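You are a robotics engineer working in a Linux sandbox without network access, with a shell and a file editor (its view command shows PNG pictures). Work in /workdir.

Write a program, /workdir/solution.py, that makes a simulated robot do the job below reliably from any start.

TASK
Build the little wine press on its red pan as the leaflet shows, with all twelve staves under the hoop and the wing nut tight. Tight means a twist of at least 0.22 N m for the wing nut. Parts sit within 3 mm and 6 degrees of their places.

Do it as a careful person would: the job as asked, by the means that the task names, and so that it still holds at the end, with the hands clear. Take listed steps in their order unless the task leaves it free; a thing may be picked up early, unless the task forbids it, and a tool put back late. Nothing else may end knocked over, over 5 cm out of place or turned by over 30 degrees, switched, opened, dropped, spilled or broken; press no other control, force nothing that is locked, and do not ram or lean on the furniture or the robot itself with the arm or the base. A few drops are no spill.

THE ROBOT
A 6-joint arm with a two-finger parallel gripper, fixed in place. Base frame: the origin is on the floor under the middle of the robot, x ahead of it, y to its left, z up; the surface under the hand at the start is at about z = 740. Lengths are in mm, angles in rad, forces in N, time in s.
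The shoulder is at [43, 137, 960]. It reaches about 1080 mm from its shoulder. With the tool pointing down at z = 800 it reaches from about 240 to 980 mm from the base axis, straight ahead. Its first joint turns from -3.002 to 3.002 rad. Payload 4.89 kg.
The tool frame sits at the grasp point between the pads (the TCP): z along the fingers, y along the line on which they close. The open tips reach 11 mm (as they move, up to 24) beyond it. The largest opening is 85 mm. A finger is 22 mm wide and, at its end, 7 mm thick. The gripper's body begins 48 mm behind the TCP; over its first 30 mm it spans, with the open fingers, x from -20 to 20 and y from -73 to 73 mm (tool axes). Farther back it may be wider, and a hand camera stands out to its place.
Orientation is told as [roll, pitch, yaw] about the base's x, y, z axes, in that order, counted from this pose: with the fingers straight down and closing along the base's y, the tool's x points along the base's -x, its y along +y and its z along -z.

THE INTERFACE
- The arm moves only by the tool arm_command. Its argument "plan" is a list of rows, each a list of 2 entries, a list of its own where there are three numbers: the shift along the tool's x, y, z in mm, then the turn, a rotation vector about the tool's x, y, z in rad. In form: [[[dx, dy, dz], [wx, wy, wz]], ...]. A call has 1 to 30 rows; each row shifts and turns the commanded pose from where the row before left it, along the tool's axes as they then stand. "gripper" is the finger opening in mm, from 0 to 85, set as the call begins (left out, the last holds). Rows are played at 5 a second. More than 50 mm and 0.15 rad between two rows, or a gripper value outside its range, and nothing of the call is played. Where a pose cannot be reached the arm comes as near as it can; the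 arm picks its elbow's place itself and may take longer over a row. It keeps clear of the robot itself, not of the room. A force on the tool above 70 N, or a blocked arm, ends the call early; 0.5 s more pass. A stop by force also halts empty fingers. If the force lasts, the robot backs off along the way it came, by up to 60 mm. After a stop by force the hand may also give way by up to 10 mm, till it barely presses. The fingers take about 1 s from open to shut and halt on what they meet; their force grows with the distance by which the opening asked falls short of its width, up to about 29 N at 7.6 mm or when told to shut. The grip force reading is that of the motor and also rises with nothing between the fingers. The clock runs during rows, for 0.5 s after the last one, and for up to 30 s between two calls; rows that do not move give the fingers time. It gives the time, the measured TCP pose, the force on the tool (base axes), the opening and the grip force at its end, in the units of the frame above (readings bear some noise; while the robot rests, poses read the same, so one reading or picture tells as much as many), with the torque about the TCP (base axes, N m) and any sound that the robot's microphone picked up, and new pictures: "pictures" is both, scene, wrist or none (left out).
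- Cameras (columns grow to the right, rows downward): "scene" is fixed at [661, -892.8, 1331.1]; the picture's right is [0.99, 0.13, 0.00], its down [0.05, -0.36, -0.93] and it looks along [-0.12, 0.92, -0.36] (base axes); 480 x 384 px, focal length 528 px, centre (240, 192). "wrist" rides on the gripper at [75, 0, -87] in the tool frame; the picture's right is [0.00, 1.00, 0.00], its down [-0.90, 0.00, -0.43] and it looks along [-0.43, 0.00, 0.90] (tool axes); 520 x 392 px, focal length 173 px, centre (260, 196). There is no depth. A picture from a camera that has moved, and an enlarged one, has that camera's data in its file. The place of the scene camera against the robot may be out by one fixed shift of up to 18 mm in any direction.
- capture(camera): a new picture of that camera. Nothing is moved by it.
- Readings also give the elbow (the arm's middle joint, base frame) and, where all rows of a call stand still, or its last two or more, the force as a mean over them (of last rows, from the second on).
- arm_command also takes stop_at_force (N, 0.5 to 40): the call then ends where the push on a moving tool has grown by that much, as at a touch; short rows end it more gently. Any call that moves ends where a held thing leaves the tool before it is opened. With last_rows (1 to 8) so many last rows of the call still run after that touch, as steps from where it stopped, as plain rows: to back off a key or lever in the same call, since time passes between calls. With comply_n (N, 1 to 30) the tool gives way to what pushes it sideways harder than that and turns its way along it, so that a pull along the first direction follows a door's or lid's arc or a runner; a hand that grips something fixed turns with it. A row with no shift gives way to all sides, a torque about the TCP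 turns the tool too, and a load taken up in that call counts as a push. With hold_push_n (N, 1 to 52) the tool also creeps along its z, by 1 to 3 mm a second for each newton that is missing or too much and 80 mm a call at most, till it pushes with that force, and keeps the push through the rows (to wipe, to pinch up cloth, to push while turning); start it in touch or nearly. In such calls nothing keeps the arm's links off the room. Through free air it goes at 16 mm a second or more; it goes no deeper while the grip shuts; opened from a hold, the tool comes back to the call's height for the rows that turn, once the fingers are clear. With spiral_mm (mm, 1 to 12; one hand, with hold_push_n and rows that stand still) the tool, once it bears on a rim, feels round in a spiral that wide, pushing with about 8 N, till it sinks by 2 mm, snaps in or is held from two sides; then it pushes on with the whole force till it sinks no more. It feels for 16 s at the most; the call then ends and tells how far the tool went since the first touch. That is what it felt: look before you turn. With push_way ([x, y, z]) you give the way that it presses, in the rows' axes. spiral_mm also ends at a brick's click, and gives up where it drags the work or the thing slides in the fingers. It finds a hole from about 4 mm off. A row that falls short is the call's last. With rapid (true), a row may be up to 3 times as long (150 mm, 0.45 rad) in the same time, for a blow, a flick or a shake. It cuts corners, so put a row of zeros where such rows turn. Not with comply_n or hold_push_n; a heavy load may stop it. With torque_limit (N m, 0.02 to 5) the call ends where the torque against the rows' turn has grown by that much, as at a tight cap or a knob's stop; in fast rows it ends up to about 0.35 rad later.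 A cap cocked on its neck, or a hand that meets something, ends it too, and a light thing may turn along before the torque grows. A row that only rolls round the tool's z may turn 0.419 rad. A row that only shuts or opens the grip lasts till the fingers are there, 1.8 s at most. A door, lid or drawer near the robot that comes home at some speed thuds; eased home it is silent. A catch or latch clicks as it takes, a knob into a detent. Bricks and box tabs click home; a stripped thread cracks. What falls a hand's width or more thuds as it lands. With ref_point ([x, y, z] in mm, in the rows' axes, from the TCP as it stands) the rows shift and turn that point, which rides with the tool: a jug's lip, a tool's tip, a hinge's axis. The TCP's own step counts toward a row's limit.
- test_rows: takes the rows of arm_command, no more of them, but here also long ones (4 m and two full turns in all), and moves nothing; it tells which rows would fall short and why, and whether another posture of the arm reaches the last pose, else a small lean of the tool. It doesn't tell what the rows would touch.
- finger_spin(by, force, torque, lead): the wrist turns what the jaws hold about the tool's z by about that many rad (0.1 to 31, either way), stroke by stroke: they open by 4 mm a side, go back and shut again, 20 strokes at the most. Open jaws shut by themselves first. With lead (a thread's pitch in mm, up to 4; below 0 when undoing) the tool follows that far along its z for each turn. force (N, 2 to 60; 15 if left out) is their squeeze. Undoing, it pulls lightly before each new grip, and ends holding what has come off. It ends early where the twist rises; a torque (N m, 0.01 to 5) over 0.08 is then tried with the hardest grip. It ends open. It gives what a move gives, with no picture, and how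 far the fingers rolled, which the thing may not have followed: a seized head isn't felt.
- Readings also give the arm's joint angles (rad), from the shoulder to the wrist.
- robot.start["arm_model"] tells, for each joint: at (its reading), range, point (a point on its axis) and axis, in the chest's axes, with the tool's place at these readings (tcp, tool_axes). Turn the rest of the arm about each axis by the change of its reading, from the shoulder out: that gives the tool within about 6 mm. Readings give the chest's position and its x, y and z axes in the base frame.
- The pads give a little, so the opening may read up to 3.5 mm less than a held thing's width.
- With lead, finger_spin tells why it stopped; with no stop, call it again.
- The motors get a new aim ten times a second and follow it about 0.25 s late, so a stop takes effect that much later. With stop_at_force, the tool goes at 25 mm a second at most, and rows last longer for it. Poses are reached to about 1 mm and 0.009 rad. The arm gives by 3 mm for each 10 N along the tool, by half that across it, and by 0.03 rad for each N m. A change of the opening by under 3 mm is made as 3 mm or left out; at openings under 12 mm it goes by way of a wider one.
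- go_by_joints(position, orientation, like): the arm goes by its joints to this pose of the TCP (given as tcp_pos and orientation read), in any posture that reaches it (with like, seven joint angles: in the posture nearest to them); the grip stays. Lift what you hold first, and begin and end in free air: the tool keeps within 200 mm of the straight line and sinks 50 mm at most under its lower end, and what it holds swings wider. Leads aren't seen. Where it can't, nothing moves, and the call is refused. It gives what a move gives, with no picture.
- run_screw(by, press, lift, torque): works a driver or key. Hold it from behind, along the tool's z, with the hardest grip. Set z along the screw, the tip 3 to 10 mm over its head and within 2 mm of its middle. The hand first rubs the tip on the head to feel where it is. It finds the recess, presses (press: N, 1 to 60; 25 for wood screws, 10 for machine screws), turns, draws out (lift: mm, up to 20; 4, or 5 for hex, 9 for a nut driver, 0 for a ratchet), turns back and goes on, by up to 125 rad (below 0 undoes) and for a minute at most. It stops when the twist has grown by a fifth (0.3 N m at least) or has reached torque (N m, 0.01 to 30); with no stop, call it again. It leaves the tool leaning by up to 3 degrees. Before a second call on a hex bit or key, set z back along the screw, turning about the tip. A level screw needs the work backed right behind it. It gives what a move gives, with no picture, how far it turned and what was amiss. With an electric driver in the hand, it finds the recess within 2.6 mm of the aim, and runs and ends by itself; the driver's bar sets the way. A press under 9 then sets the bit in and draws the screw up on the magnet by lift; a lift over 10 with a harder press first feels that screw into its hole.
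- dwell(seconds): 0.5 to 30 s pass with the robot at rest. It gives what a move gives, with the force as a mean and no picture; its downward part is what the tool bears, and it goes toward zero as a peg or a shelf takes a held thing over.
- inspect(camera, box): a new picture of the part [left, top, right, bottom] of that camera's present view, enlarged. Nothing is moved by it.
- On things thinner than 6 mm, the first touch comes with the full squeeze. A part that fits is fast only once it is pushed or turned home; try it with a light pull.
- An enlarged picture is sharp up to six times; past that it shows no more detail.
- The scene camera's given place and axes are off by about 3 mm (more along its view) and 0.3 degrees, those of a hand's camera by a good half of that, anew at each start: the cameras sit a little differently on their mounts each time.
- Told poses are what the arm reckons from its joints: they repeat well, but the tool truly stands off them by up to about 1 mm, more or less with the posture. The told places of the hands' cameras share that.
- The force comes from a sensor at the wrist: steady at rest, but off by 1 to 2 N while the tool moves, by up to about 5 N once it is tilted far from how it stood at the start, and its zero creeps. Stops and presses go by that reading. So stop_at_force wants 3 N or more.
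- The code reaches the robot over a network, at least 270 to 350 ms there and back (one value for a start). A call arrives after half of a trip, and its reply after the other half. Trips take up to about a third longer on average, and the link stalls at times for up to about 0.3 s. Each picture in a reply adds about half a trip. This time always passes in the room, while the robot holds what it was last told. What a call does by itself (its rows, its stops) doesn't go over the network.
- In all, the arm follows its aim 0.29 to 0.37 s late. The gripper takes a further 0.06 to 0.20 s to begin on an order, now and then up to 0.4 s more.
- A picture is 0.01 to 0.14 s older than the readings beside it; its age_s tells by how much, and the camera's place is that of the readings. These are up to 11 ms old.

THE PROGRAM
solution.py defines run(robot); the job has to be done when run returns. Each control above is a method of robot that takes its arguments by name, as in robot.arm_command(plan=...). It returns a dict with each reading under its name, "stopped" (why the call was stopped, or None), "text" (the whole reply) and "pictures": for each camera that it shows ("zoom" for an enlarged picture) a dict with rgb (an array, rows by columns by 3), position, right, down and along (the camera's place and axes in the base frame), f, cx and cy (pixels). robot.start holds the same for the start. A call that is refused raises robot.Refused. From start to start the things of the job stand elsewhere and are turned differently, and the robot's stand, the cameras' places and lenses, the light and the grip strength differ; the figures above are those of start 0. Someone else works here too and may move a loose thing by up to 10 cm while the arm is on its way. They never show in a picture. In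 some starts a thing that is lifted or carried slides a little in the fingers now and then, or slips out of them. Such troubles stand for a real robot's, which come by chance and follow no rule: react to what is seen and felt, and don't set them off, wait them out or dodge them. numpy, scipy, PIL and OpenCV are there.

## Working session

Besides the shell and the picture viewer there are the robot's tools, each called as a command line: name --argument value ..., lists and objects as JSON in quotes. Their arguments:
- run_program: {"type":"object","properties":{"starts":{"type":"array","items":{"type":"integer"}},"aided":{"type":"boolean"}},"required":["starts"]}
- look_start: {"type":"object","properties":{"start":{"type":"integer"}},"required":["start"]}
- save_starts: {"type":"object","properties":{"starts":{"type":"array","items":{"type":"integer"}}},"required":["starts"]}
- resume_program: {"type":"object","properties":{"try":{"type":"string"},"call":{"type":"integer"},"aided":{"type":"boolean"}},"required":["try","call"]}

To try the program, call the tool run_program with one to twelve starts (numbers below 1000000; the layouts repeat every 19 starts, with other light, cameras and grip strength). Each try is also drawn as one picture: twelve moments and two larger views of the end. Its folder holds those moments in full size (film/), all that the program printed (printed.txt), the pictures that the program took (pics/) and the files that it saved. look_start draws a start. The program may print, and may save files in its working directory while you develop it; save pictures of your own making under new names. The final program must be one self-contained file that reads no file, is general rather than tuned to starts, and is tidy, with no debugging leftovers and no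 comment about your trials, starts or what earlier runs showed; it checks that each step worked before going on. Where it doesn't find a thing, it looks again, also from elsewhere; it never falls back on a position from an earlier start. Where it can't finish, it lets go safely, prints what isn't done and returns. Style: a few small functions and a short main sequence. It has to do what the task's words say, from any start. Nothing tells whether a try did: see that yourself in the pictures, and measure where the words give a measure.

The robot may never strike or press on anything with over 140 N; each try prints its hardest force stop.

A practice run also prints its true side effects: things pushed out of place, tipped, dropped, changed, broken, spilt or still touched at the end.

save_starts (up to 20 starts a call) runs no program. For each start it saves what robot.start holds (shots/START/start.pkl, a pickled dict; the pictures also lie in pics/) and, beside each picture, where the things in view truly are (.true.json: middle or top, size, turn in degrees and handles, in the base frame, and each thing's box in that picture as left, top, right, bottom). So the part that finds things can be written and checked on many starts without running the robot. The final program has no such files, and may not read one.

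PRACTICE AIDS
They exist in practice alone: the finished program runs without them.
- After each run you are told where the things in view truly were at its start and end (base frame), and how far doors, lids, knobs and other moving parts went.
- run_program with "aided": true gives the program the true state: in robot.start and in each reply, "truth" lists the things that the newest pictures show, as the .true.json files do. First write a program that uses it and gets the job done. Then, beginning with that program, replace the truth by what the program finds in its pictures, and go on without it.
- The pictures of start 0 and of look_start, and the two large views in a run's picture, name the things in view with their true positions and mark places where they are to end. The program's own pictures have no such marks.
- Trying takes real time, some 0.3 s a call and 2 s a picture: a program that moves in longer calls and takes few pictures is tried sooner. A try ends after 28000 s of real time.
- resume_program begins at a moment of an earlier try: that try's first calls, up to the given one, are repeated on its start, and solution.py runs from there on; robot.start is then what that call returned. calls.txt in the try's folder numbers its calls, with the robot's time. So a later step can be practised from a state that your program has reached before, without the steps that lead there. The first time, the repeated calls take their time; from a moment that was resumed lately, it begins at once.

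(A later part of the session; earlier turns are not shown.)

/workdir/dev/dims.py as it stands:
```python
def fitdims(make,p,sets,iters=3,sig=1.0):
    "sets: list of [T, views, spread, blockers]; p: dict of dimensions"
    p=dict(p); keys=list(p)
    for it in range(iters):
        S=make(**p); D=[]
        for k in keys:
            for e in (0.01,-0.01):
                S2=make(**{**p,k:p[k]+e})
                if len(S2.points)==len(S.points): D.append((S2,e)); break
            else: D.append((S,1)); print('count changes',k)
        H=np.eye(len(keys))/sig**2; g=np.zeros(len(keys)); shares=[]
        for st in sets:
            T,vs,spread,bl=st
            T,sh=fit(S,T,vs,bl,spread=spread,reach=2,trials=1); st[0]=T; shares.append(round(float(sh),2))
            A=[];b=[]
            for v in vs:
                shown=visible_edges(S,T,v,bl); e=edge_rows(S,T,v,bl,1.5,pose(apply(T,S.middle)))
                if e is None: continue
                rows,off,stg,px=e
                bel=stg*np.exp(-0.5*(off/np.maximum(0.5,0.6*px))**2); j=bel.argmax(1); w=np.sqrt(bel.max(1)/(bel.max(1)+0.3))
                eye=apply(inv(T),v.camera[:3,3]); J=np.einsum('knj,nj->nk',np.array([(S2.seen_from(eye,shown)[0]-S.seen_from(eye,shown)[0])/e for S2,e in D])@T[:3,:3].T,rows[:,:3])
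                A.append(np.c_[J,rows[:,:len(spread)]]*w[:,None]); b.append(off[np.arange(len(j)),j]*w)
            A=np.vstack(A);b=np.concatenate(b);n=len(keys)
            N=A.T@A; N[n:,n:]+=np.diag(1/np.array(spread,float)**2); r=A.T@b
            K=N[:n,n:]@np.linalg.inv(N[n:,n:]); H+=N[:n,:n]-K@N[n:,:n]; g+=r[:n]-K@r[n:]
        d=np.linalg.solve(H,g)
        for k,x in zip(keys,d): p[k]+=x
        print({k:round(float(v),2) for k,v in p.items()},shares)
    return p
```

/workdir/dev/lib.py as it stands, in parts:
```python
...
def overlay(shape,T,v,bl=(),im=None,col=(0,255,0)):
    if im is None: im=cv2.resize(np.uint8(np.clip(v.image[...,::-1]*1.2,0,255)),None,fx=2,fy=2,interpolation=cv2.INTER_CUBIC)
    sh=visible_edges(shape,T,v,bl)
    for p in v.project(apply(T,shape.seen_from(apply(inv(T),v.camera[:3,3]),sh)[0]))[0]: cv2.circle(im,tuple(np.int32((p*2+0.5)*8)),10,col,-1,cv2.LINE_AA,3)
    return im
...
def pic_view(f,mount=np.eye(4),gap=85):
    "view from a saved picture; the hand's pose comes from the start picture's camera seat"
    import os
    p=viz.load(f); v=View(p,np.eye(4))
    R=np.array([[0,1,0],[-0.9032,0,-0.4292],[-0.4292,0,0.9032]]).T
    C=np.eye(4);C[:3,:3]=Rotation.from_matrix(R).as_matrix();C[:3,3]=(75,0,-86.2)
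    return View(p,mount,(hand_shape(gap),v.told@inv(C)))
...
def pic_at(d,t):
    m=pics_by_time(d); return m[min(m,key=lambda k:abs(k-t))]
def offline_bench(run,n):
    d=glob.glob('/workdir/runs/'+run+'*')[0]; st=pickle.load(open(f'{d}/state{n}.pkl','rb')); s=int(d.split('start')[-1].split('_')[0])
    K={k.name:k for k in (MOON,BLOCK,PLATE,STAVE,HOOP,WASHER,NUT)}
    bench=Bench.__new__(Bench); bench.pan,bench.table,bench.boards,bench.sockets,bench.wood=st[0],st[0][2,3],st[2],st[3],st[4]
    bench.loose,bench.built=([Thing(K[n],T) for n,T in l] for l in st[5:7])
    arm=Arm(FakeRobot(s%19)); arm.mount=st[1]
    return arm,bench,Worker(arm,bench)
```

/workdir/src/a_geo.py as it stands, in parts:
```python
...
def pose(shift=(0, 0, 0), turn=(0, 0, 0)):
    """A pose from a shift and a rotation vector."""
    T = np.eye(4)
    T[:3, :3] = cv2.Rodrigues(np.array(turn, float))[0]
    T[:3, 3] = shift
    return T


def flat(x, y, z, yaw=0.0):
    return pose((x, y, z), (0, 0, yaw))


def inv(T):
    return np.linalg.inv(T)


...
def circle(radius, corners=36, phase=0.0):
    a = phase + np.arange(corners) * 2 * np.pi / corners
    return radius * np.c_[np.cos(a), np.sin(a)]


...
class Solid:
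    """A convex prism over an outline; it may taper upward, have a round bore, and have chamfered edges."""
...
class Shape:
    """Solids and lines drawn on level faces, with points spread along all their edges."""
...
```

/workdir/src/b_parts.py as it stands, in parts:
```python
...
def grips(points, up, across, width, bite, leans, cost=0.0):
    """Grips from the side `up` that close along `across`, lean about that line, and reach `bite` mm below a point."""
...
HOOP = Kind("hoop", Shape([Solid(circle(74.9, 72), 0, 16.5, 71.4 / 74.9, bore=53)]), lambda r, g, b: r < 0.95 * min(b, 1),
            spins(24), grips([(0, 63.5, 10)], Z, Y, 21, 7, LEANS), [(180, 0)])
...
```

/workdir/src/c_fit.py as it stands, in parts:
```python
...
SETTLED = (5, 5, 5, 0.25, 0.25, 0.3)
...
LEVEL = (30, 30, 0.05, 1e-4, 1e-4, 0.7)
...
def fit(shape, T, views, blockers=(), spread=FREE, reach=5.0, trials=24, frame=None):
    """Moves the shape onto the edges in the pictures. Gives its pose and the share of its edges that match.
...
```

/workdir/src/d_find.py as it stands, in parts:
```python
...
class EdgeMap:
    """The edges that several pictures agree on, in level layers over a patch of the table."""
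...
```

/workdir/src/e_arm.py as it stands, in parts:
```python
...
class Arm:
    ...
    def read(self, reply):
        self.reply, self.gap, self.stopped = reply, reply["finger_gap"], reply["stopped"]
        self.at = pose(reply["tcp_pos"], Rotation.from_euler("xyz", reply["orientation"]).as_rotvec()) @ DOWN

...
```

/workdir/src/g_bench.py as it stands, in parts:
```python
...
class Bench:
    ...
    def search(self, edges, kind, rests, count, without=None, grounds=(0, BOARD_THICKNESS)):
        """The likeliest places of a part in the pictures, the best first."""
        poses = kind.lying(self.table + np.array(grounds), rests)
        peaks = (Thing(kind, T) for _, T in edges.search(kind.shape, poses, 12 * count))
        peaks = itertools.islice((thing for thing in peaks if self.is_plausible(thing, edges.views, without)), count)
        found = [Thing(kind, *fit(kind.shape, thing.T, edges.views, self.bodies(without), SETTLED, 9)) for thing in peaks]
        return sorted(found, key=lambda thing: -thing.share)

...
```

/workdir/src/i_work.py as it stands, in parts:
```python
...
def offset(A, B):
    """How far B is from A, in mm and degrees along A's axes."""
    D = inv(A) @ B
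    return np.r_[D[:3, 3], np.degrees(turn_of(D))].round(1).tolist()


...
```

View /workdir/tmp/a.png

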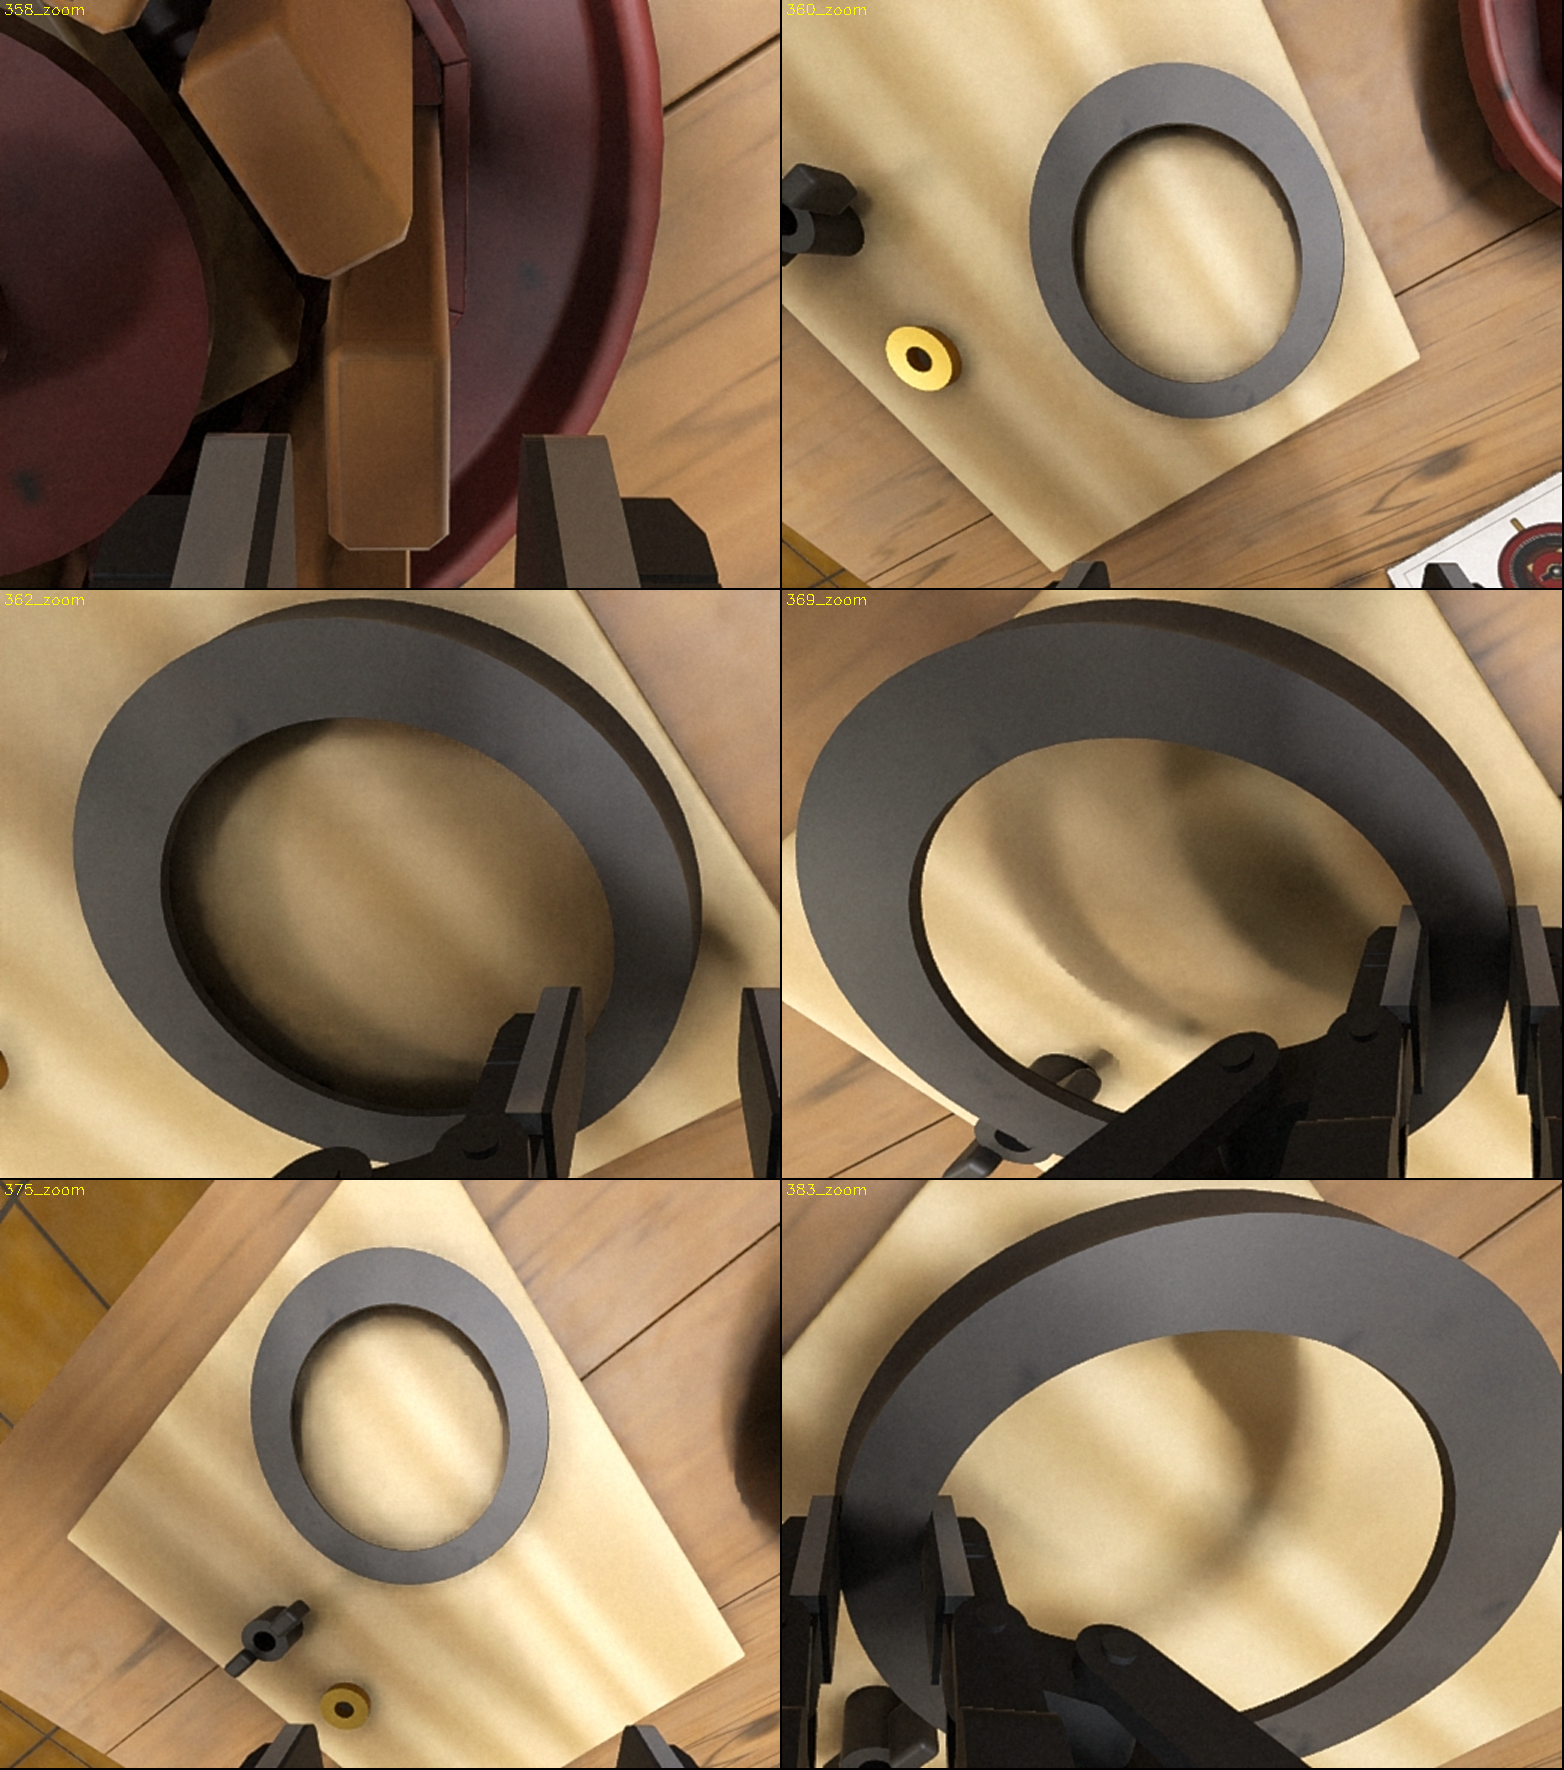

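```bash
cd /workdir && sed -i 's/rows,off,stg,px=e/rows,off,stg,px,ln=e/' dev/dims.py && cat > tmp/h1.py <<'E'
exec(open('/workdir/dev/lib.py').read()); exec(open('/workdir/dev/dims.py').read())
d='/workdir/runs/018_start76'
arm,bench,w=offline_bench('018_start76',17)
hoop=[t for t in bench.loose if t.kind is HOOP][0]
def make(rb,rt,h,bore,t):
    rm=rt+(rb-rt)*t/h
    return Shape([Solid(circle(rb,72),0,h-t,rm/rb,bore=70),Solid(circle(rm,72),h-t,h,rt/rm,bore=bore)])
p=dict(rb=74.9,rt=71.4,h=16.5,bore=53,t=3.)
vs=[pic_view(pic_at(d,759.7),arm.mount),pic_view(pic_at(d,764),arm.mount,31)]
T,sh=fit(make(**p),hoop.T,vs,(),SETTLED,4); print(T[:3,3],sh,bench.table)
T0=flat(T[0,3],T[1,3],bench.table+10)
sets=[[T0,vs,LEVEL,()]]
for a,b in ((784.1,788.6),(808.3,812.5),(833,837.5)):
    vs=[pic_view(pic_at(d,a),arm.mount),pic_view(pic_at(d,b),arm.mount,31)]
    E=EdgeMap(vs,bench.pan[:2,3]-650,bench.pan[:2,3]+650,2)
    T=E.search(make(**p),[flat(0,0,bench.table+10)],1)[0][1]
    T,sh=fit(make(**p),T,vs,(),LEVEL,6); print(T[:3,3],sh)
    sets.append([T,vs,LEVEL,()])
p=fitdims(make,p,sets,4)
S=make(**p); ims=[]
for t in (773.7,797.7,822,846.5):
    v=pic_view(pic_at(d,t),arm.mount,19); at=v.blockers[0][1]
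    best=None
    for g in HOOP.grips[:2]:
      for tilt in (-0.2,-0.1,0,0.1,0.2):
        T,sh=fit(S,at@pose((0,0,17))@pose(turn=(tilt,0,0))@pose((0,0,-17))@inv(g.tool),[v],(),(2,1,2,0.1,0.1,0.01),6,60,at@pose((0,0,17)))
        if best is None or sh>best[0]: best=(sh,T,g)
    sh,T,g=best
    print(t,sh,offset(np.eye(4),inv(at)@T@g.tool),(inv(at)@T)[:3,3])
    ims.append(overlay(S,T,v))
cv2.imwrite('/workdir/tmp/a.png',cv2.resize(np.vstack([np.hstack(ims[:2]),np.hstack(ims[2:])]),None,fx=0.75,fy=0.75))
E
python3 tmp/h1.py
```

```text
[666.01461037 289.32181901 750.2737988 ] 0.8492222947004001 739.616411280536
[584.48722809 187.09523028 749.65733495] 0.8390327480555853
[586.11967583 184.75675427 749.67200363] 0.8170299460114333
[585.72455404 184.47263099 749.67112886] 0.7576956782423314
{'rb': 74.89, 'rt': 71.38, 'h': 16.89, 'bore': 52.99, 't': 3.0} [0.77, 0.85, 0.83, 0.77]
{'rb': 74.9, 'rt': 71.39, 'h': 16.9, 'bore': 53.02, 't': 3.0} [0.83, 0.86, 0.86, 0.81]
{'rb': 74.9, 'rt': 71.39, 'h': 16.89, 'bore': 53.04, 't': 3.0} [0.83, 0.86, 0.87, 0.81]
{'rb': 74.9, 'rt': 71.4, 'h': 16.88, 'bore': 53.04, 't': 3.0} [0.84, 0.86, 0.87, 0.81]
773.7 0.9174754276919723 [-0.2, 1.9, 2.2, 3.2, 0.3, -0.0] [ -0.1249264  -62.9869427   25.52015796]
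797.7 0.9189236375091285 [0.4, -2.7, 1.4, -4.4, -0.0, -0.0] [ 0.40904521 62.65208391 23.43872429]
822 0.9153593453822196 [0.4, -2.7, 1.2, -4.7, 0.3, -0.0] [ 0.5115005  62.76399109 22.94183772]
846.5 0.9173989311585051 [0.4, -2.6, 1.7, -3.7, 0.2, -0.0] [ 0.50103066 62.5480668  24.46464895]
```

View /workdir/tmp/a.png

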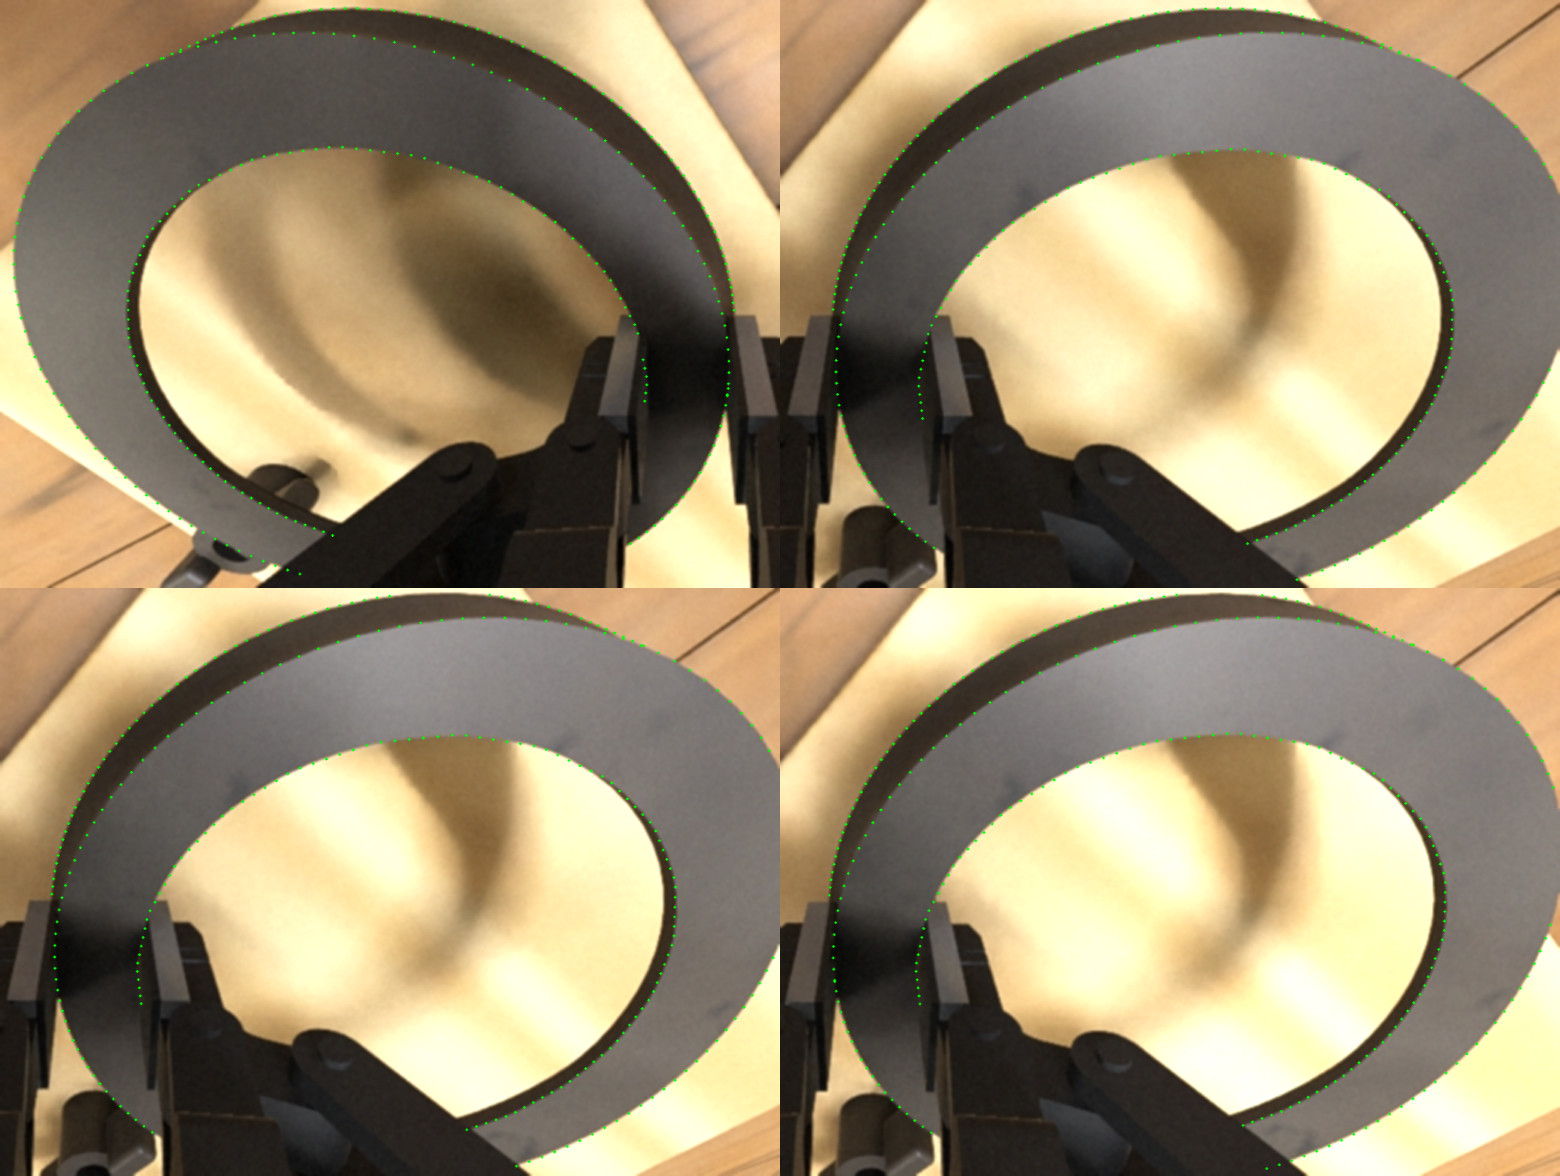

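```bash
cd /workdir && grep -v "plan\| seen" runs/018_start76/printed.txt | sed -n 1,135p | cut -c1-150
```

```text
pan? [502. 445. 743.] 0.83
pan [501.01 444.97 739.62] 0.84 [0.1  0.43 0.48]
board [247. 642. 740.] 0.64
board [669. 209. 740.] 0.54
racks [0.62, 0.15, 0.08, 0.11]
racked [0.69, 0.7, 0.72, 0.76, 0.76, 0.69, 0.7, 0.74, 0.75, 0.73, 0.71, 0.73]
hoop [(0.81, [0.54, 0.64, 0.78], True), (0.26, [0.78, 0.84, 0.89], False)]
half-moon board [(0.67, [0.62, 0.6, 0.69], True), (0.66, [0.69, 0.72, 0.86], True), (0.32, [0.96, 1.05, 1.27], False)]
red plate [(0.74, [0.79, 0.54, 0.65], True), (0.19, [0.77, 0.69, 0.38], False)]
wing nut [(0.67, [0.68, 0.82, 1.05], True), (0.38, [0.61, 0.74, 0.92], False)]
brass washer [(0.82, [1.22, 1.27, 0.79], True), (0.4, [0.59, 0.74, 0.9], False)]
pale block [(0.78, [1.31, 1.49, 1.58], True), (0.63, [1.4, 1.64, 1.84], True), (0.48, [1.24, 1.39, 1.42], False)]
 105 last 0.79 [0.2, 0.1, 0.3, 1.3, 0.5, 0.1]
 111 grip 72.1 [-0.7, 0.2, -0.8, 0.1, 0.0, 0.2]
 119 held [0.78, 0.83] gap 72.1 [-0.2, 0.4, 0.5, -0.1, -0.1, -0.1] [-0.3, 0.0, -0.6]
 119 guide 0.89 [0.3, -0.0, 0.4, 0.0, -0.0, 0.1]
 127 down [-0.31, -0.61, -1.01] [-0.5, -0.3, -1.1] True
 130 lies 0.85 [0.3, 0.5, -0.4, 0.2, -0.1, 0.1]
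 145 last 0.83 [-0.6, 0.4, 0.1, 0.6, 0.5, -0.0]
 150 grip 72.1 [0.1, -0.5, -0.0, -0.1, -0.2, 0.2]
 164 held [0.84, 0.85] gap 72.1 [-0.4, 0.2, -0.1, -0.0, -0.1, -0.1] [0.6, 0.6, 0.2]
 164 guide 0.89 [0.3, -0.2, 0.1, 0.0, -0.0, 0.0]
 171 down [0.44, -0.23, -0.15] [0.8, 0.9, 1.5] True
 175 lies 0.8 [0.4, 0.1, -0.4, -0.1, -0.1, 0.1]
 183 last 0.8 [-0.0, -0.0, 0.3, -1.2, 1.5, -0.0]
 188 grip 65.9 [0.3, -0.2, 0.1, -0.1, 0.1, 0.1]
 199 held [0.76, 0.8] gap 65.9 [-0.1, -0.0, -0.2, 0.0, -0.0, -0.0] [0.6, 0.1, 0.3]
 199 guide 0.85 [-0.0, 0.1, 0.4, 0.0, -0.0, 0.0]
 205 down [0.51, 0.38, 2.77] [0.7, 0.0, 0.5] True
 209 lies 0.86 [1.7, -0.8, 0.0, -0.0, -0.0, -1.6]
 218 last 0.68 [0.8, 0.5, 1.4, 0.4, -10.1, 0.2]
 220 last 0.81 [0.6, -0.1, -0.6, -0.1, -3.4, 0.1]
 223 last 0.85 [-0.0, 0.0, -0.1, 0.0, 0.1, -0.0]
 228 grip 65.9 [-0.6, 0.2, -0.9, 0.1, -0.1, -0.0]
 236 held [0.78, 0.81] gap 65.9 [0.2, 0.1, 0.8, -0.0, 0.0, -0.0] [-0.2, 0.3, 0.3]
 236 guide 0.89 [-0.0, -0.4, 0.4, 0.0, -0.0, 0.0]
 242 down [-0.09, 0.98, -0.74] [0.7, -0.7, 0.9] True
 246 lies 0.87 [-1.0, 0.9, 0.1, -0.0, 0.0, 0.0]
 255 last 0.86 [-0.1, -0.0, -0.5, 0.0, -0.2, -0.1]
 260 grip 29.2 [0.4, 0.1, 0.0, -0.0, -0.1, -0.2]
 266 held [0.78, 0.79] gap 29.2 [0.1, 0.4, -0.1, -0.2, -0.0, -0.0] [0.6, 0.1, -2.0]
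 266 guide 0.88 [0.2, -0.1, 0.3, 0.0, -0.0, 0.1]
 272 down [0.21, 0.66, 0.37] [0.3, 0.4, -1.6] True
 276 lies 0.84 [0.8, 0.5, 0.3, 0.0, -0.1, 0.1]
 286 last 0.84 [-0.0, 0.0, -0.2, -0.1, -0.0, -0.0]
 291 grip 11.9 [0.2, -0.6, -0.1, -0.2, -0.0, -0.0]
 297 held [0.72, 0.73] gap 11.9 [-0.0, 0.2, 1.0, -0.2, 0.0, 0.0] [0.2, 0.2, -0.4]
 297 guide 0.89 [0.3, -0.1, 0.0, 0.0, 0.0, -0.0]
 305 down [0.39, -0.22, -1.32] [0.4, 0.0, 0.7] True
 308 lies 0.89 [0.4, 0.6, -0.1, -0.0, 0.0, -0.1]
 319 last 0.86 [-0.0, 0.0, -0.1, -0.1, 0.0, 0.1]
 324 grip 11.9 [-0.1, -0.5, -0.2, 0.2, 0.0, 0.2]
 330 held [0.72, 0.65] gap 11.9 [-0.0, 0.1, 0.6, -0.1, -0.0, 0.0] [0.1, -0.1, -0.2]
 330 guide 0.88 [0.1, -0.5, 0.1, -0.0, 0.0, -0.0]
 337 down [0.68, -0.02, -1.24] [0.4, -0.4, 1.5] True
 341 lies 0.88 [0.2, -0.1, -0.1, -0.0, 0.2, 0.2]
 350 last 0.88 [0.0, -0.0, -0.1, -0.1, -0.1, 0.1]
 356 grip 11.9 [-0.1, 0.0, -0.2, 0.0, -0.0, 0.2]
 360 held [0.75, 0.75] gap 11.9 [-0.0, 0.1, 0.5, -0.0, 0.0, 0.0] [-0.2, 0.3, -0.1]
 360 guide 0.87 [0.4, -0.1, 0.1, -0.0, -0.0, 0.0]
 368 down [0.23, -0.09, -0.74] [0.8, -0.4, 0.9] True
 371 lies 0.84 [-0.2, 0.5, -0.1, -0.0, -0.0, -0.1]
 379 last 0.84 [0.1, 0.0, -0.2, -0.1, -0.1, -0.0]
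 385 grip 11.9 [-0.3, -0.1, 0.1, -0.1, -0.3, -0.1]
 398 held [0.7, 0.77] gap 11.9 [0.0, 0.0, 1.8, -0.0, 0.1, -0.0] [0.2, 0.4, -0.5]
 398 guide 0.86 [0.3, -0.3, 0.2, -0.0, -0.0, 0.0]
 405 down [0.04, -0.3, 12.11] [1.1, -0.5, 0.4] True
 409 spiral [0.64, -0.4, -2.69] [0.8, 0.7, 0.4] stopped in row 10: it sank and bears again, or is held from two sides; the commanded pose is now the m
 412 lies 0.88 [0.6, 0.0, -0.1, -0.0, -0.0, -0.5]
 427 last 0.87 [0.1, -0.0, -0.1, -0.1, -0.1, -0.1]
 433 grip 11.9 [-0.3, -0.4, -0.3, -0.1, 0.1, -0.2]
 444 held [0.65, 0.69] gap 11.9 [0.0, 0.4, 0.8, -0.3, 0.0, 0.0] [0.3, 0.8, -0.3]
 444 guide 0.87 [0.4, -0.4, 0.2, -0.0, -0.0, -0.0]
 452 down [-0.02, -1.05, -1.47] [0.6, 0.5, 0.4] True
 455 lies 0.89 [-0.4, 0.5, -0.1, -0.0, -0.0, -0.1]
 469 last 0.83 [0.4, -0.0, -0.1, -0.1, -0.2, -0.1]
 474 grip 11.9 [-0.1, -0.5, -0.2, -0.1, -0.0, -0.1]
 484 held [0.71, 0.75] gap 11.9 [0.0, 0.2, 1.1, -0.1, 0.1, 0.0] [0.5, 0.7, -0.1]
 484 guide 0.84 [0.3, -0.2, 0.2, -0.0, -0.0, -0.0]
 492 down [0.56, 0.04, -1.54] [0.3, -0.1, 1.2] True
 496 lies 0.9 [0.4, 0.7, -0.1, -0.1, 0.0, -0.3]
 508 last 0.84 [0.2, 0.0, -0.2, -0.1, -0.0, 0.0]
 513 grip 11.9 [-0.6, -0.0, 0.6, 0.2, -0.1, 0.3]
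 519 held [0.69, 0.69] gap 11.9 [-0.0, 0.4, 0.5, -0.2, 0.0, 0.1] [0.4, 0.0, -0.1]
 519 guide 0.82 [0.5, -0.2, 0.2, -0.0, -0.0, -0.1]
 527 down [0.8, 0.4, -0.72] [0.7, 0.2, 0.6] True
 531 lies 0.86 [0.2, -0.2, -0.1, -0.0, 0.0, -0.3]
 540 last 0.78 [0.3, 0.0, -0.1, -0.1, 0.0, -0.1]
 545 grip 11.9 [-0.3, -0.2, 0.2, -0.3, -0.0, 0.2]
 551 held [0.76, 0.8] gap 11.9 [0.0, 0.2, 0.8, -0.2, 0.0, 0.0] [0.7, 0.2, 0.3]
 551 guide 0.82 [0.5, 0.2, 0.1, 0.0, -0.0, -0.0]
 558 down [0.36, 0.52, -0.92] [1.0, -0.2, 0.4] True
 562 lies 0.85 [0.2, 0.2, -0.1, -0.0, -0.0, -0.2]
 571 last 0.84 [-0.2, 0.0, -0.2, -0.1, -0.0, 0.1]
 576 grip 11.9 [0.3, 0.0, -0.1, -0.1, 0.1, 0.2]
 582 held [0.66, 0.72] gap 11.9 [-0.0, 0.1, 0.6, -0.1, -0.0, 0.0] [0.7, 0.3, -0.3]
 582 guide 0.8 [0.3, 0.1, 0.1, 0.0, -0.0, -0.0]
 590 down [0.52, 0.23, -0.77] [0.7, -0.4, 0.7] True
 594 lies 0.84 [-0.2, 0.6, -0.1, -0.1, -0.0, -0.2]
 602 last 0.8 [-0.1, 0.0, -0.2, -0.1, -0.1, -0.1]
 608 grip 11.9 [-0.0, -0.0, 0.0, -0.2, 0.1, 0.1]
 621 held [0.71, 0.78] gap 11.9 [0.0, 0.1, 1.0, -0.1, 0.1, 0.0] [0.3, 0.1, 0.2]
 621 guide 0.79 [-0.1, -0.2, 0.3, 0.0, 0.0, -0.0]
 628 down [0.35, 0.27, 12.71] [1.2, -0.2, 0.3] True
 632 spiral [1.25, 0.17, -1.59] [1.1, -0.2, 0.6] stopped in row 10: it sank and bears again, or is held from two sides; the commanded pose is now the 
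 635 lies 0.9 [0.4, -0.3, -0.0, -0.0, -0.1, -0.3]
 650 last 0.81 [0.1, 0.1, -0.2, -0.1, -0.1, -0.0]
 656 grip 11.9 [-0.2, -0.5, -0.5, -0.1, -0.0, -0.2]
 667 held [0.71, 0.78] gap 11.9 [0.0, 0.1, 1.6, -0.1, 0.1, 0.0] [0.6, 0.9, -0.5]
 667 guide 0.76 [0.0, 0.1, 0.1, 0.0, 0.0, -0.0]
 674 down [0.48, -0.01, 12.09] [1.6, -0.3, 0.8] True
 693 spiral [0.48, 1.79, -3.31] [1.6, -5.7, 8.2] None
 697 lies 0.86 [-0.5, 0.4, -0.0, -0.0, -0.3, -1.8]
 711 last 0.83 [0.1, -0.0, -0.1, -0.1, -0.0, -0.1]
 716 grip 11.9 [-0.1, -0.0, 0.4, 0.2, -0.2, 0.1]
 726 held [0.7, 0.78] gap 11.9 [0.0, 0.1, 1.4, -0.1, 0.1, 0.0] [0.8, 0.0, -0.7]
 726 guide 0.73 [-0.0, -0.2, 0.1, 0.0, 0.0, 0.1]
 733 down [0.22, -0.29, 12.44] [0.9, -0.3, -0.1] True
 751 spiral [-1.48, 0.61, -3.66] [8.5, -2.5, 7.8] None
 755 lies 0.87 [0.0, 0.3, -0.0, 0.0, -0.0, 0.4]
 764 last 0.9 [0.2, -0.1, 0.3, -0.3, 0.3, 0.1]
 769 grip 18.9 [-0.2, 0.0, -1.8, -0.2, -0.1, -0.1]
 773 held [0.49, 0.5] gap 18.9 [-0.0, 0.8, -2.5, -0.0, -0.0, -0.0] [1.3, -0.3, -1.8]
 778 down [-0.35, 0.23, 3.58] [1.3, -1.0, -1.9] True
 788 last 0.93 [-0.0, 0.0, -0.2, 0.2, -0.3, -0.1]
 794 grip 19.7 [-0.5, -0.2, -2.0, 0.4, 0.1, -0.1]
 797 held [0.44, 0.48] gap 19.7 [0.1, -0.5, -4.0, -0.1, -0.0, -0.1] [1.4, -0.2, -1.5]
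 802 down [0.86, -0.59, 4.2] [1.1, -0.1, -1.2] True
 812 last 0.93 [-0.0, -0.0, -0.3, 0.4, -0.3, -0.3]
 818 grip 19.2 [0.4, -0.1, -1.4, 0.4, -0.3, 0.3]
 822 held [0.42, 0.52] gap 19.2 [0.3, -0.3, -2.7, -0.0, 0.1, -0.4] [1.6, -0.8, -1.9]
 826 down [0.44, -0.68, 3.33] [1.6, -0.1, -2.0] True
 837 last 0.86 [0.2, -0.2, -0.3, 0.4, 0.0, -0.4]
 843 grip 19.2 [0.2, -0.2, -1.7, 0.6, 0.1, -0.2]
 846 held [0.46, 0.54] gap 19.2 [0.4, -0.5, -3.4, -0.3, 0.2, -0.5] [1.7, -1.0, -1.9]
```

save_starts --starts '[76,39]'

```text
shots/76: start.pkl, pics/000_scene.true.json, pics/000_wrist.true.json
shots/39: start.pkl, pics/000_scene.true.json, pics/000_wrist.true.json
```

```bash
cd /workdir && grep -v "plan\| seen\| lies" runs/018_start39/printed.txt | sed -n 12,130p | cut -c1-130
```

```text
pale block [(0.84, [1.15, 1.36, 1.67], True), (0.74, [1.17, 1.34, 1.58], True), (0.6, [1.2, 1.42, 1.95], False)]
oak stave [(0.68, [1.02, 1.0, 0.96], True), (0.65, [1.02, 1.01, 0.97], True), (0.64, [0.97, 0.92, 0.9], True), (0.61, [1.01, 0.98,
 107 last 0.76 [0.3, 0.3, -0.2, 0.3, -0.2, -0.1]
 113 grip 72.0 [0.3, -0.5, 0.0, -0.1, -0.1, -0.1]
 120 held [0.76, 0.82] gap 72.0 [-0.8, 0.1, 0.2, -0.1, -0.3, 0.0] [0.2, -0.5, -1.4]
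 120 guide 0.91 [-0.1, 0.1, -0.0, 0.0, 0.0, 0.0]
 128 down [0.66, -0.99, -0.06] [0.6, -0.3, -0.2] True
 140 last 0.79 [0.4, 0.3, -1.3, 0.4, 0.1, 0.0]
 146 grip 72.0 [-0.2, -0.2, -0.2, 0.1, -0.0, 0.2]
 154 held [0.87, 0.87] gap 72.0 [-0.3, -0.1, -0.3, 0.0, -0.0, -0.1] [0.4, 0.4, 0.4]
 154 guide 0.87 [-0.2, 0.1, 0.3, 0.0, 0.0, 0.0]
 161 down [0.02, -1.08, 0.07] [0.4, 0.4, 0.9] True
 173 last 0.81 [0.1, 0.3, 1.3, 2.0, -0.0, -0.0]
 179 grip 66.1 [0.0, 0.1, 0.2, 0.2, -0.0, -0.1]
 185 held [0.81, 0.82] gap 66.1 [-0.0, 0.1, 0.3, -0.1, -0.0, 0.0] [-0.2, 0.3, -0.8]
 185 guide 0.86 [-0.2, 0.0, 0.3, 0.0, 0.0, 0.0]
 192 down [-0.41, 0.16, -0.7] [-0.2, 0.6, 0.2] True
 204 last 0.82 [-0.0, -1.5, -2.4, 2.2, -1.1, 0.0]
 210 grip 66.1 [0.2, -0.3, -0.1, -0.1, -0.0, -0.0]
 217 held [0.81, 0.85] gap 66.1 [0.1, 0.1, -0.0, -0.0, 0.0, -0.0] [0.3, -0.2, -0.7]
 217 guide 0.86 [-0.3, 0.1, 0.2, 0.0, 0.0, 0.0]
 223 down [0.26, -0.4, 4.06] [-0.4, -0.3, 0.2] True
 234 last 0.87 [-1.7, 0.2, 2.8, 0.5, 12.6, 0.1]
 236 last 0.82 [0.0, -0.1, 0.1, -0.1, 0.2, -0.1]
 242 grip 66.1 [0.2, 0.5, -1.0, 0.2, 0.1, 0.0]
 247 held [0.79, 0.88] gap 66.1 [-0.1, -0.1, 0.2, -0.0, -0.0, 0.1] [0.5, 0.2, -0.8]
 247 guide 0.87 [0.1, -0.2, 0.1, 0.0, 0.0, 0.0]
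 253 down [0.38, -0.37, 1.14] [0.5, 0.2, -0.1] True
 265 last 0.91 [-0.1, -0.0, -0.3, -0.1, 0.2, -0.1]
 271 grip 30.0 [0.3, 0.1, -0.3, -0.2, -0.0, -0.1]
 278 held [0.8, 0.8] gap 30.0 [-0.0, 0.2, 0.2, -0.1, 0.0, 0.0] [-0.2, 0.6, -4.1]
 278 guide 0.84 [0.1, 0.2, 0.1, 0.0, -0.0, 0.0]
 284 down [-0.14, -0.35, 0.16] [-0.4, 0.8, -3.4] True
 297 last 0.58 [0.8, 0.2, -0.6, 0.4, -2.2, -0.9]
 303 grip 12.3 [0.6, -1.2, 0.3, 0.4, 0.2, 0.0]
 308 held [0.59, 0.68] gap 12.0 [0.0, -0.2, 1.3, 0.1, 0.0, -0.0] [0.3, 0.5, -1.0]
 308 guide 0.82 [-0.3, 0.4, 0.4, -0.0, 0.0, -0.0]
 316 down [0.02, -0.06, -3.0] [-0.3, 0.3, -0.5] True
 327 last 0.77 [-0.1, 0.1, 0.1, 0.3, -0.3, -0.3]
 333 grip 12.0 [-0.1, 0.4, -0.5, -0.1, 0.1, 0.0]
 339 held [0.66, 0.69] gap 12.0 [-0.0, 0.0, 1.7, -0.0, -0.0, 0.0] [-0.4, 0.2, -1.2]
 339 guide 0.87 [-0.2, 0.4, 0.0, -0.0, 0.0, -0.0]
 347 down [-0.14, -0.07, -1.27] [0.3, -0.1, 0.0] True
 365 last 0.57 [0.1, -0.0, 0.5, 0.2, -2.0, 0.6]
 371 grip 12.3 [0.2, -0.9, -0.2, 0.6, 0.1, -0.0]
 378 held [0.51, 0.71] gap 12.0 [-0.6, 0.0, 2.3, -0.2, -3.7, 0.0] [-0.9, 0.6, -1.5]
 378 guide 0.84 [-0.3, 0.3, 0.1, -0.0, 0.0, 0.0]
 385 down [-0.04, 0.47, -2.62] [-0.2, -2.2, 1.0] False
 402 last 0.71 [0.1, 0.3, -0.4, 0.5, 0.1, 0.7]
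 408 grip 12.0 [0.3, 0.0, -0.1, -0.0, -0.0, 0.0]
 415 held [0.66, 0.73] gap 12.0 [-0.0, -0.0, -0.2, 0.1, -0.0, 0.0] [-0.3, -0.2, -1.1]
 415 guide 0.88 [-0.3, -0.2, -0.2, 0.0, 0.0, 0.0]
 423 down [0.62, -0.07, -1.83] [-0.5, -0.3, 0.0] True
 437 last 0.79 [0.4, -0.5, -2.2, -0.7, 0.2, 0.1]
 443 grip 12.0 [-0.0, 0.1, -0.1, -0.1, -0.1, -0.0]
 449 held [0.68, 0.61] gap 12.0 [-0.0, 0.1, -0.7, -0.1, -0.0, 0.0] [-0.2, -0.2, -0.8]
 449 guide 0.86 [-0.2, 0.2, -0.1, 0.0, 0.0, 0.0]
 457 down [0.13, -0.71, -1.04] [-0.4, -0.3, -0.1] True
 469 last 0.74 [0.0, 0.9, 0.4, 1.4, 0.1, -0.1]
 475 grip 12.0 [-0.3, -0.8, 0.1, 0.3, 0.0, 0.1]
 488 held [0.76, 0.8] gap 12.0 [-0.0, -0.1, 0.6, 0.0, 0.1, -0.0] [-0.4, 0.5, -0.5]
 488 guide 0.84 [-0.2, -0.2, -0.0, 0.0, 0.0, 0.0]
 495 down [-0.01, 0.15, 13.47] [-0.8, 0.1, 0.5] True
 500 spiral [-1.71, -1.55, -2.03] [-0.6, 0.3, -0.4] stopped in row 10: it sank and bears again, or is held from two sides; the com
 521 last 0.8 [-0.5, 0.7, -2.8, 0.9, -0.2, 0.0]
 527 grip 12.0 [0.4, -0.1, -0.2, 0.1, -0.2, -0.2]
 539 held [0.69, 0.72] gap 12.0 [0.0, 0.0, 1.0, 0.0, 0.1, -0.0] [-0.6, 0.0, -0.8]
 539 guide 0.84 [0.2, -0.2, -0.2, 0.0, 0.0, 0.0]
 546 down [-0.05, -0.0, 12.1] [-0.7, -0.2, -0.9] True
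 565 spiral [0.15, 0.7, -3.0] [-2.7, -5.1, 5.7] None
 584 last 0.72 [0.1, -0.1, -0.7, -0.2, 0.3, -0.8]
 590 grip 12.0 [-1.5, -0.1, -0.3, 0.1, -0.3, 0.2]
 601 held [0.69, 0.74] gap 12.0 [0.0, 0.0, 1.2, -0.0, 0.1, -0.0] [-1.1, 0.1, -0.6]
 601 guide 0.83 [0.1, 0.2, -0.0, 0.0, -0.0, -0.1]
 608 down [0.04, -0.14, 11.68] [-0.7, -0.1, -0.1] True
 626 spiral [0.24, 1.16, -3.32] [-3.4, -6.4, 6.9] None
 644 last 0.74 [0.6, -0.0, -0.6, -0.0, -1.3, 0.3]
 650 grip 12.0 [-0.5, -0.2, -0.1, 0.2, 0.0, 0.1]
 658 held [0.66, 0.7] gap 12.0 [-0.0, 0.1, 0.0, -0.1, -0.0, 0.0] [-0.9, 0.3, -1.0]
 658 guide 0.81 [0.3, 0.1, -0.2, 0.0, -0.0, -0.1]
 666 down [-0.02, -0.65, -1.52] [-0.8, -0.1, -0.2] True
 679 last 0.66 [-0.4, 0.0, -2.1, -0.2, -0.3, 0.2]
 685 grip 12.0 [0.5, 0.2, -0.1, 0.2, 0.0, -0.0]
oak stave: the part slipped out of the fingers; trying again
 714 candidates [(0.63, [621.0, -497.0, 791.0]), (0.57, [587.0, -578.0, 758.0]), (0.54, [624.0, -591.0, 746.0]), (0.54, [473.0, -6
 724 last 0.78 [-0.3, 1.1, -1.0, 0.7, 0.5, -0.1]
 730 grip 12.0 [-0.5, -0.0, 0.1, 0.3, 0.3, 0.2]
 738 held [0.57, 0.67] gap 12.0 [-0.1, 0.1, -2.8, -0.2, -0.1, 0.0] [-0.5, -0.1, -0.5]
 738 guide 0.8 [0.2, 0.2, -0.1, 0.0, -0.0, -0.1]
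 745 down [-0.46, -0.33, 1.58] [-0.8, -0.2, 0.0] True
 767 candidates [(0.52, [400.0, -804.0, 762.0]), (0.46, [422.0, -783.0, 758.0]), (0.45, [452.0, -829.0, 758.0]), (0.45, [523.0, -7
 774 candidates [(0.5, [474.0, -800.0, 770.0]), (0.5, [429.0, -792.0, 798.0]), (0.49, [487.0, -788.0, 770.0]), (0.48, [438.0, -835
board [ 610. -339.  739.] 0.63
board [ 200. -798.  739.] 0.5
racks [0.14, 0.41, 0.07, 0.07]
racked [0.26, 0.27, 0.23, 0.22, 0.14, 0.19, 0.24, 0.19, 0.22, 0.72, 0.25, 0.21]
hoop [(0.64, [0.57, 0.63, 0.74], True), (0.54, [0.77, 0.68, 0.91], False)]
wing nut [(0.59, [0.5, 0.54, 0.63], True), (0.38, [0.49, 0.59, 0.72], False)]
brass washer [(0.68, [0.74, 0.66, 0.39], True), (0.37, [0.65, 0.64, 0.64], False)]
oak stave [(0.52, [0.65, 0.6, 0.59], True), (0.48, [0.82, 0.79, 0.78], False)]
oak stave: it is not near where it was; trying again
 854 last 0.79 [-0.2, 0.0, -0.2, -0.1, -0.0, -0.1]
 860 grip 12.0 [-0.3, 0.6, -0.1, 0.2, -0.0, -0.2]
 866 held [0.71, 0.75] gap 12.0 [-0.0, -0.0, 0.8, -0.0, 0.0, 0.0] [-1.1, 0.0, -0.5]
 866 guide 0.76 [0.4, 0.2, -0.0, 0.0, 0.0, -0.1]
 874 down [-0.2, -0.09, -0.86] [-1.3, -0.4, 0.1] True
 896 candidates [(0.48, [894.0, -541.0, 751.0]), (0.44, [833.0, -478.0, 748.0]), (0.44, [764.0, -546.0, 751.0]), (0.42, [883.0, -5
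 904 candidates [(0.51, [1029.0, -689.0, 756.0]), (0.48, [894.0, -541.0, 751.0]), (0.46, [873.0, -516.0, 778.0]), (0.45, [853.0, -
Traceback (most recent call last):
  File "solution.py", line 1229, in run
    w.install(kind, place)
    ~~~~~~~~~^^^^^^^^^^^^^
  File "solution.py", line 1169, in install
  File "solution.py", line 1034, in pick
```

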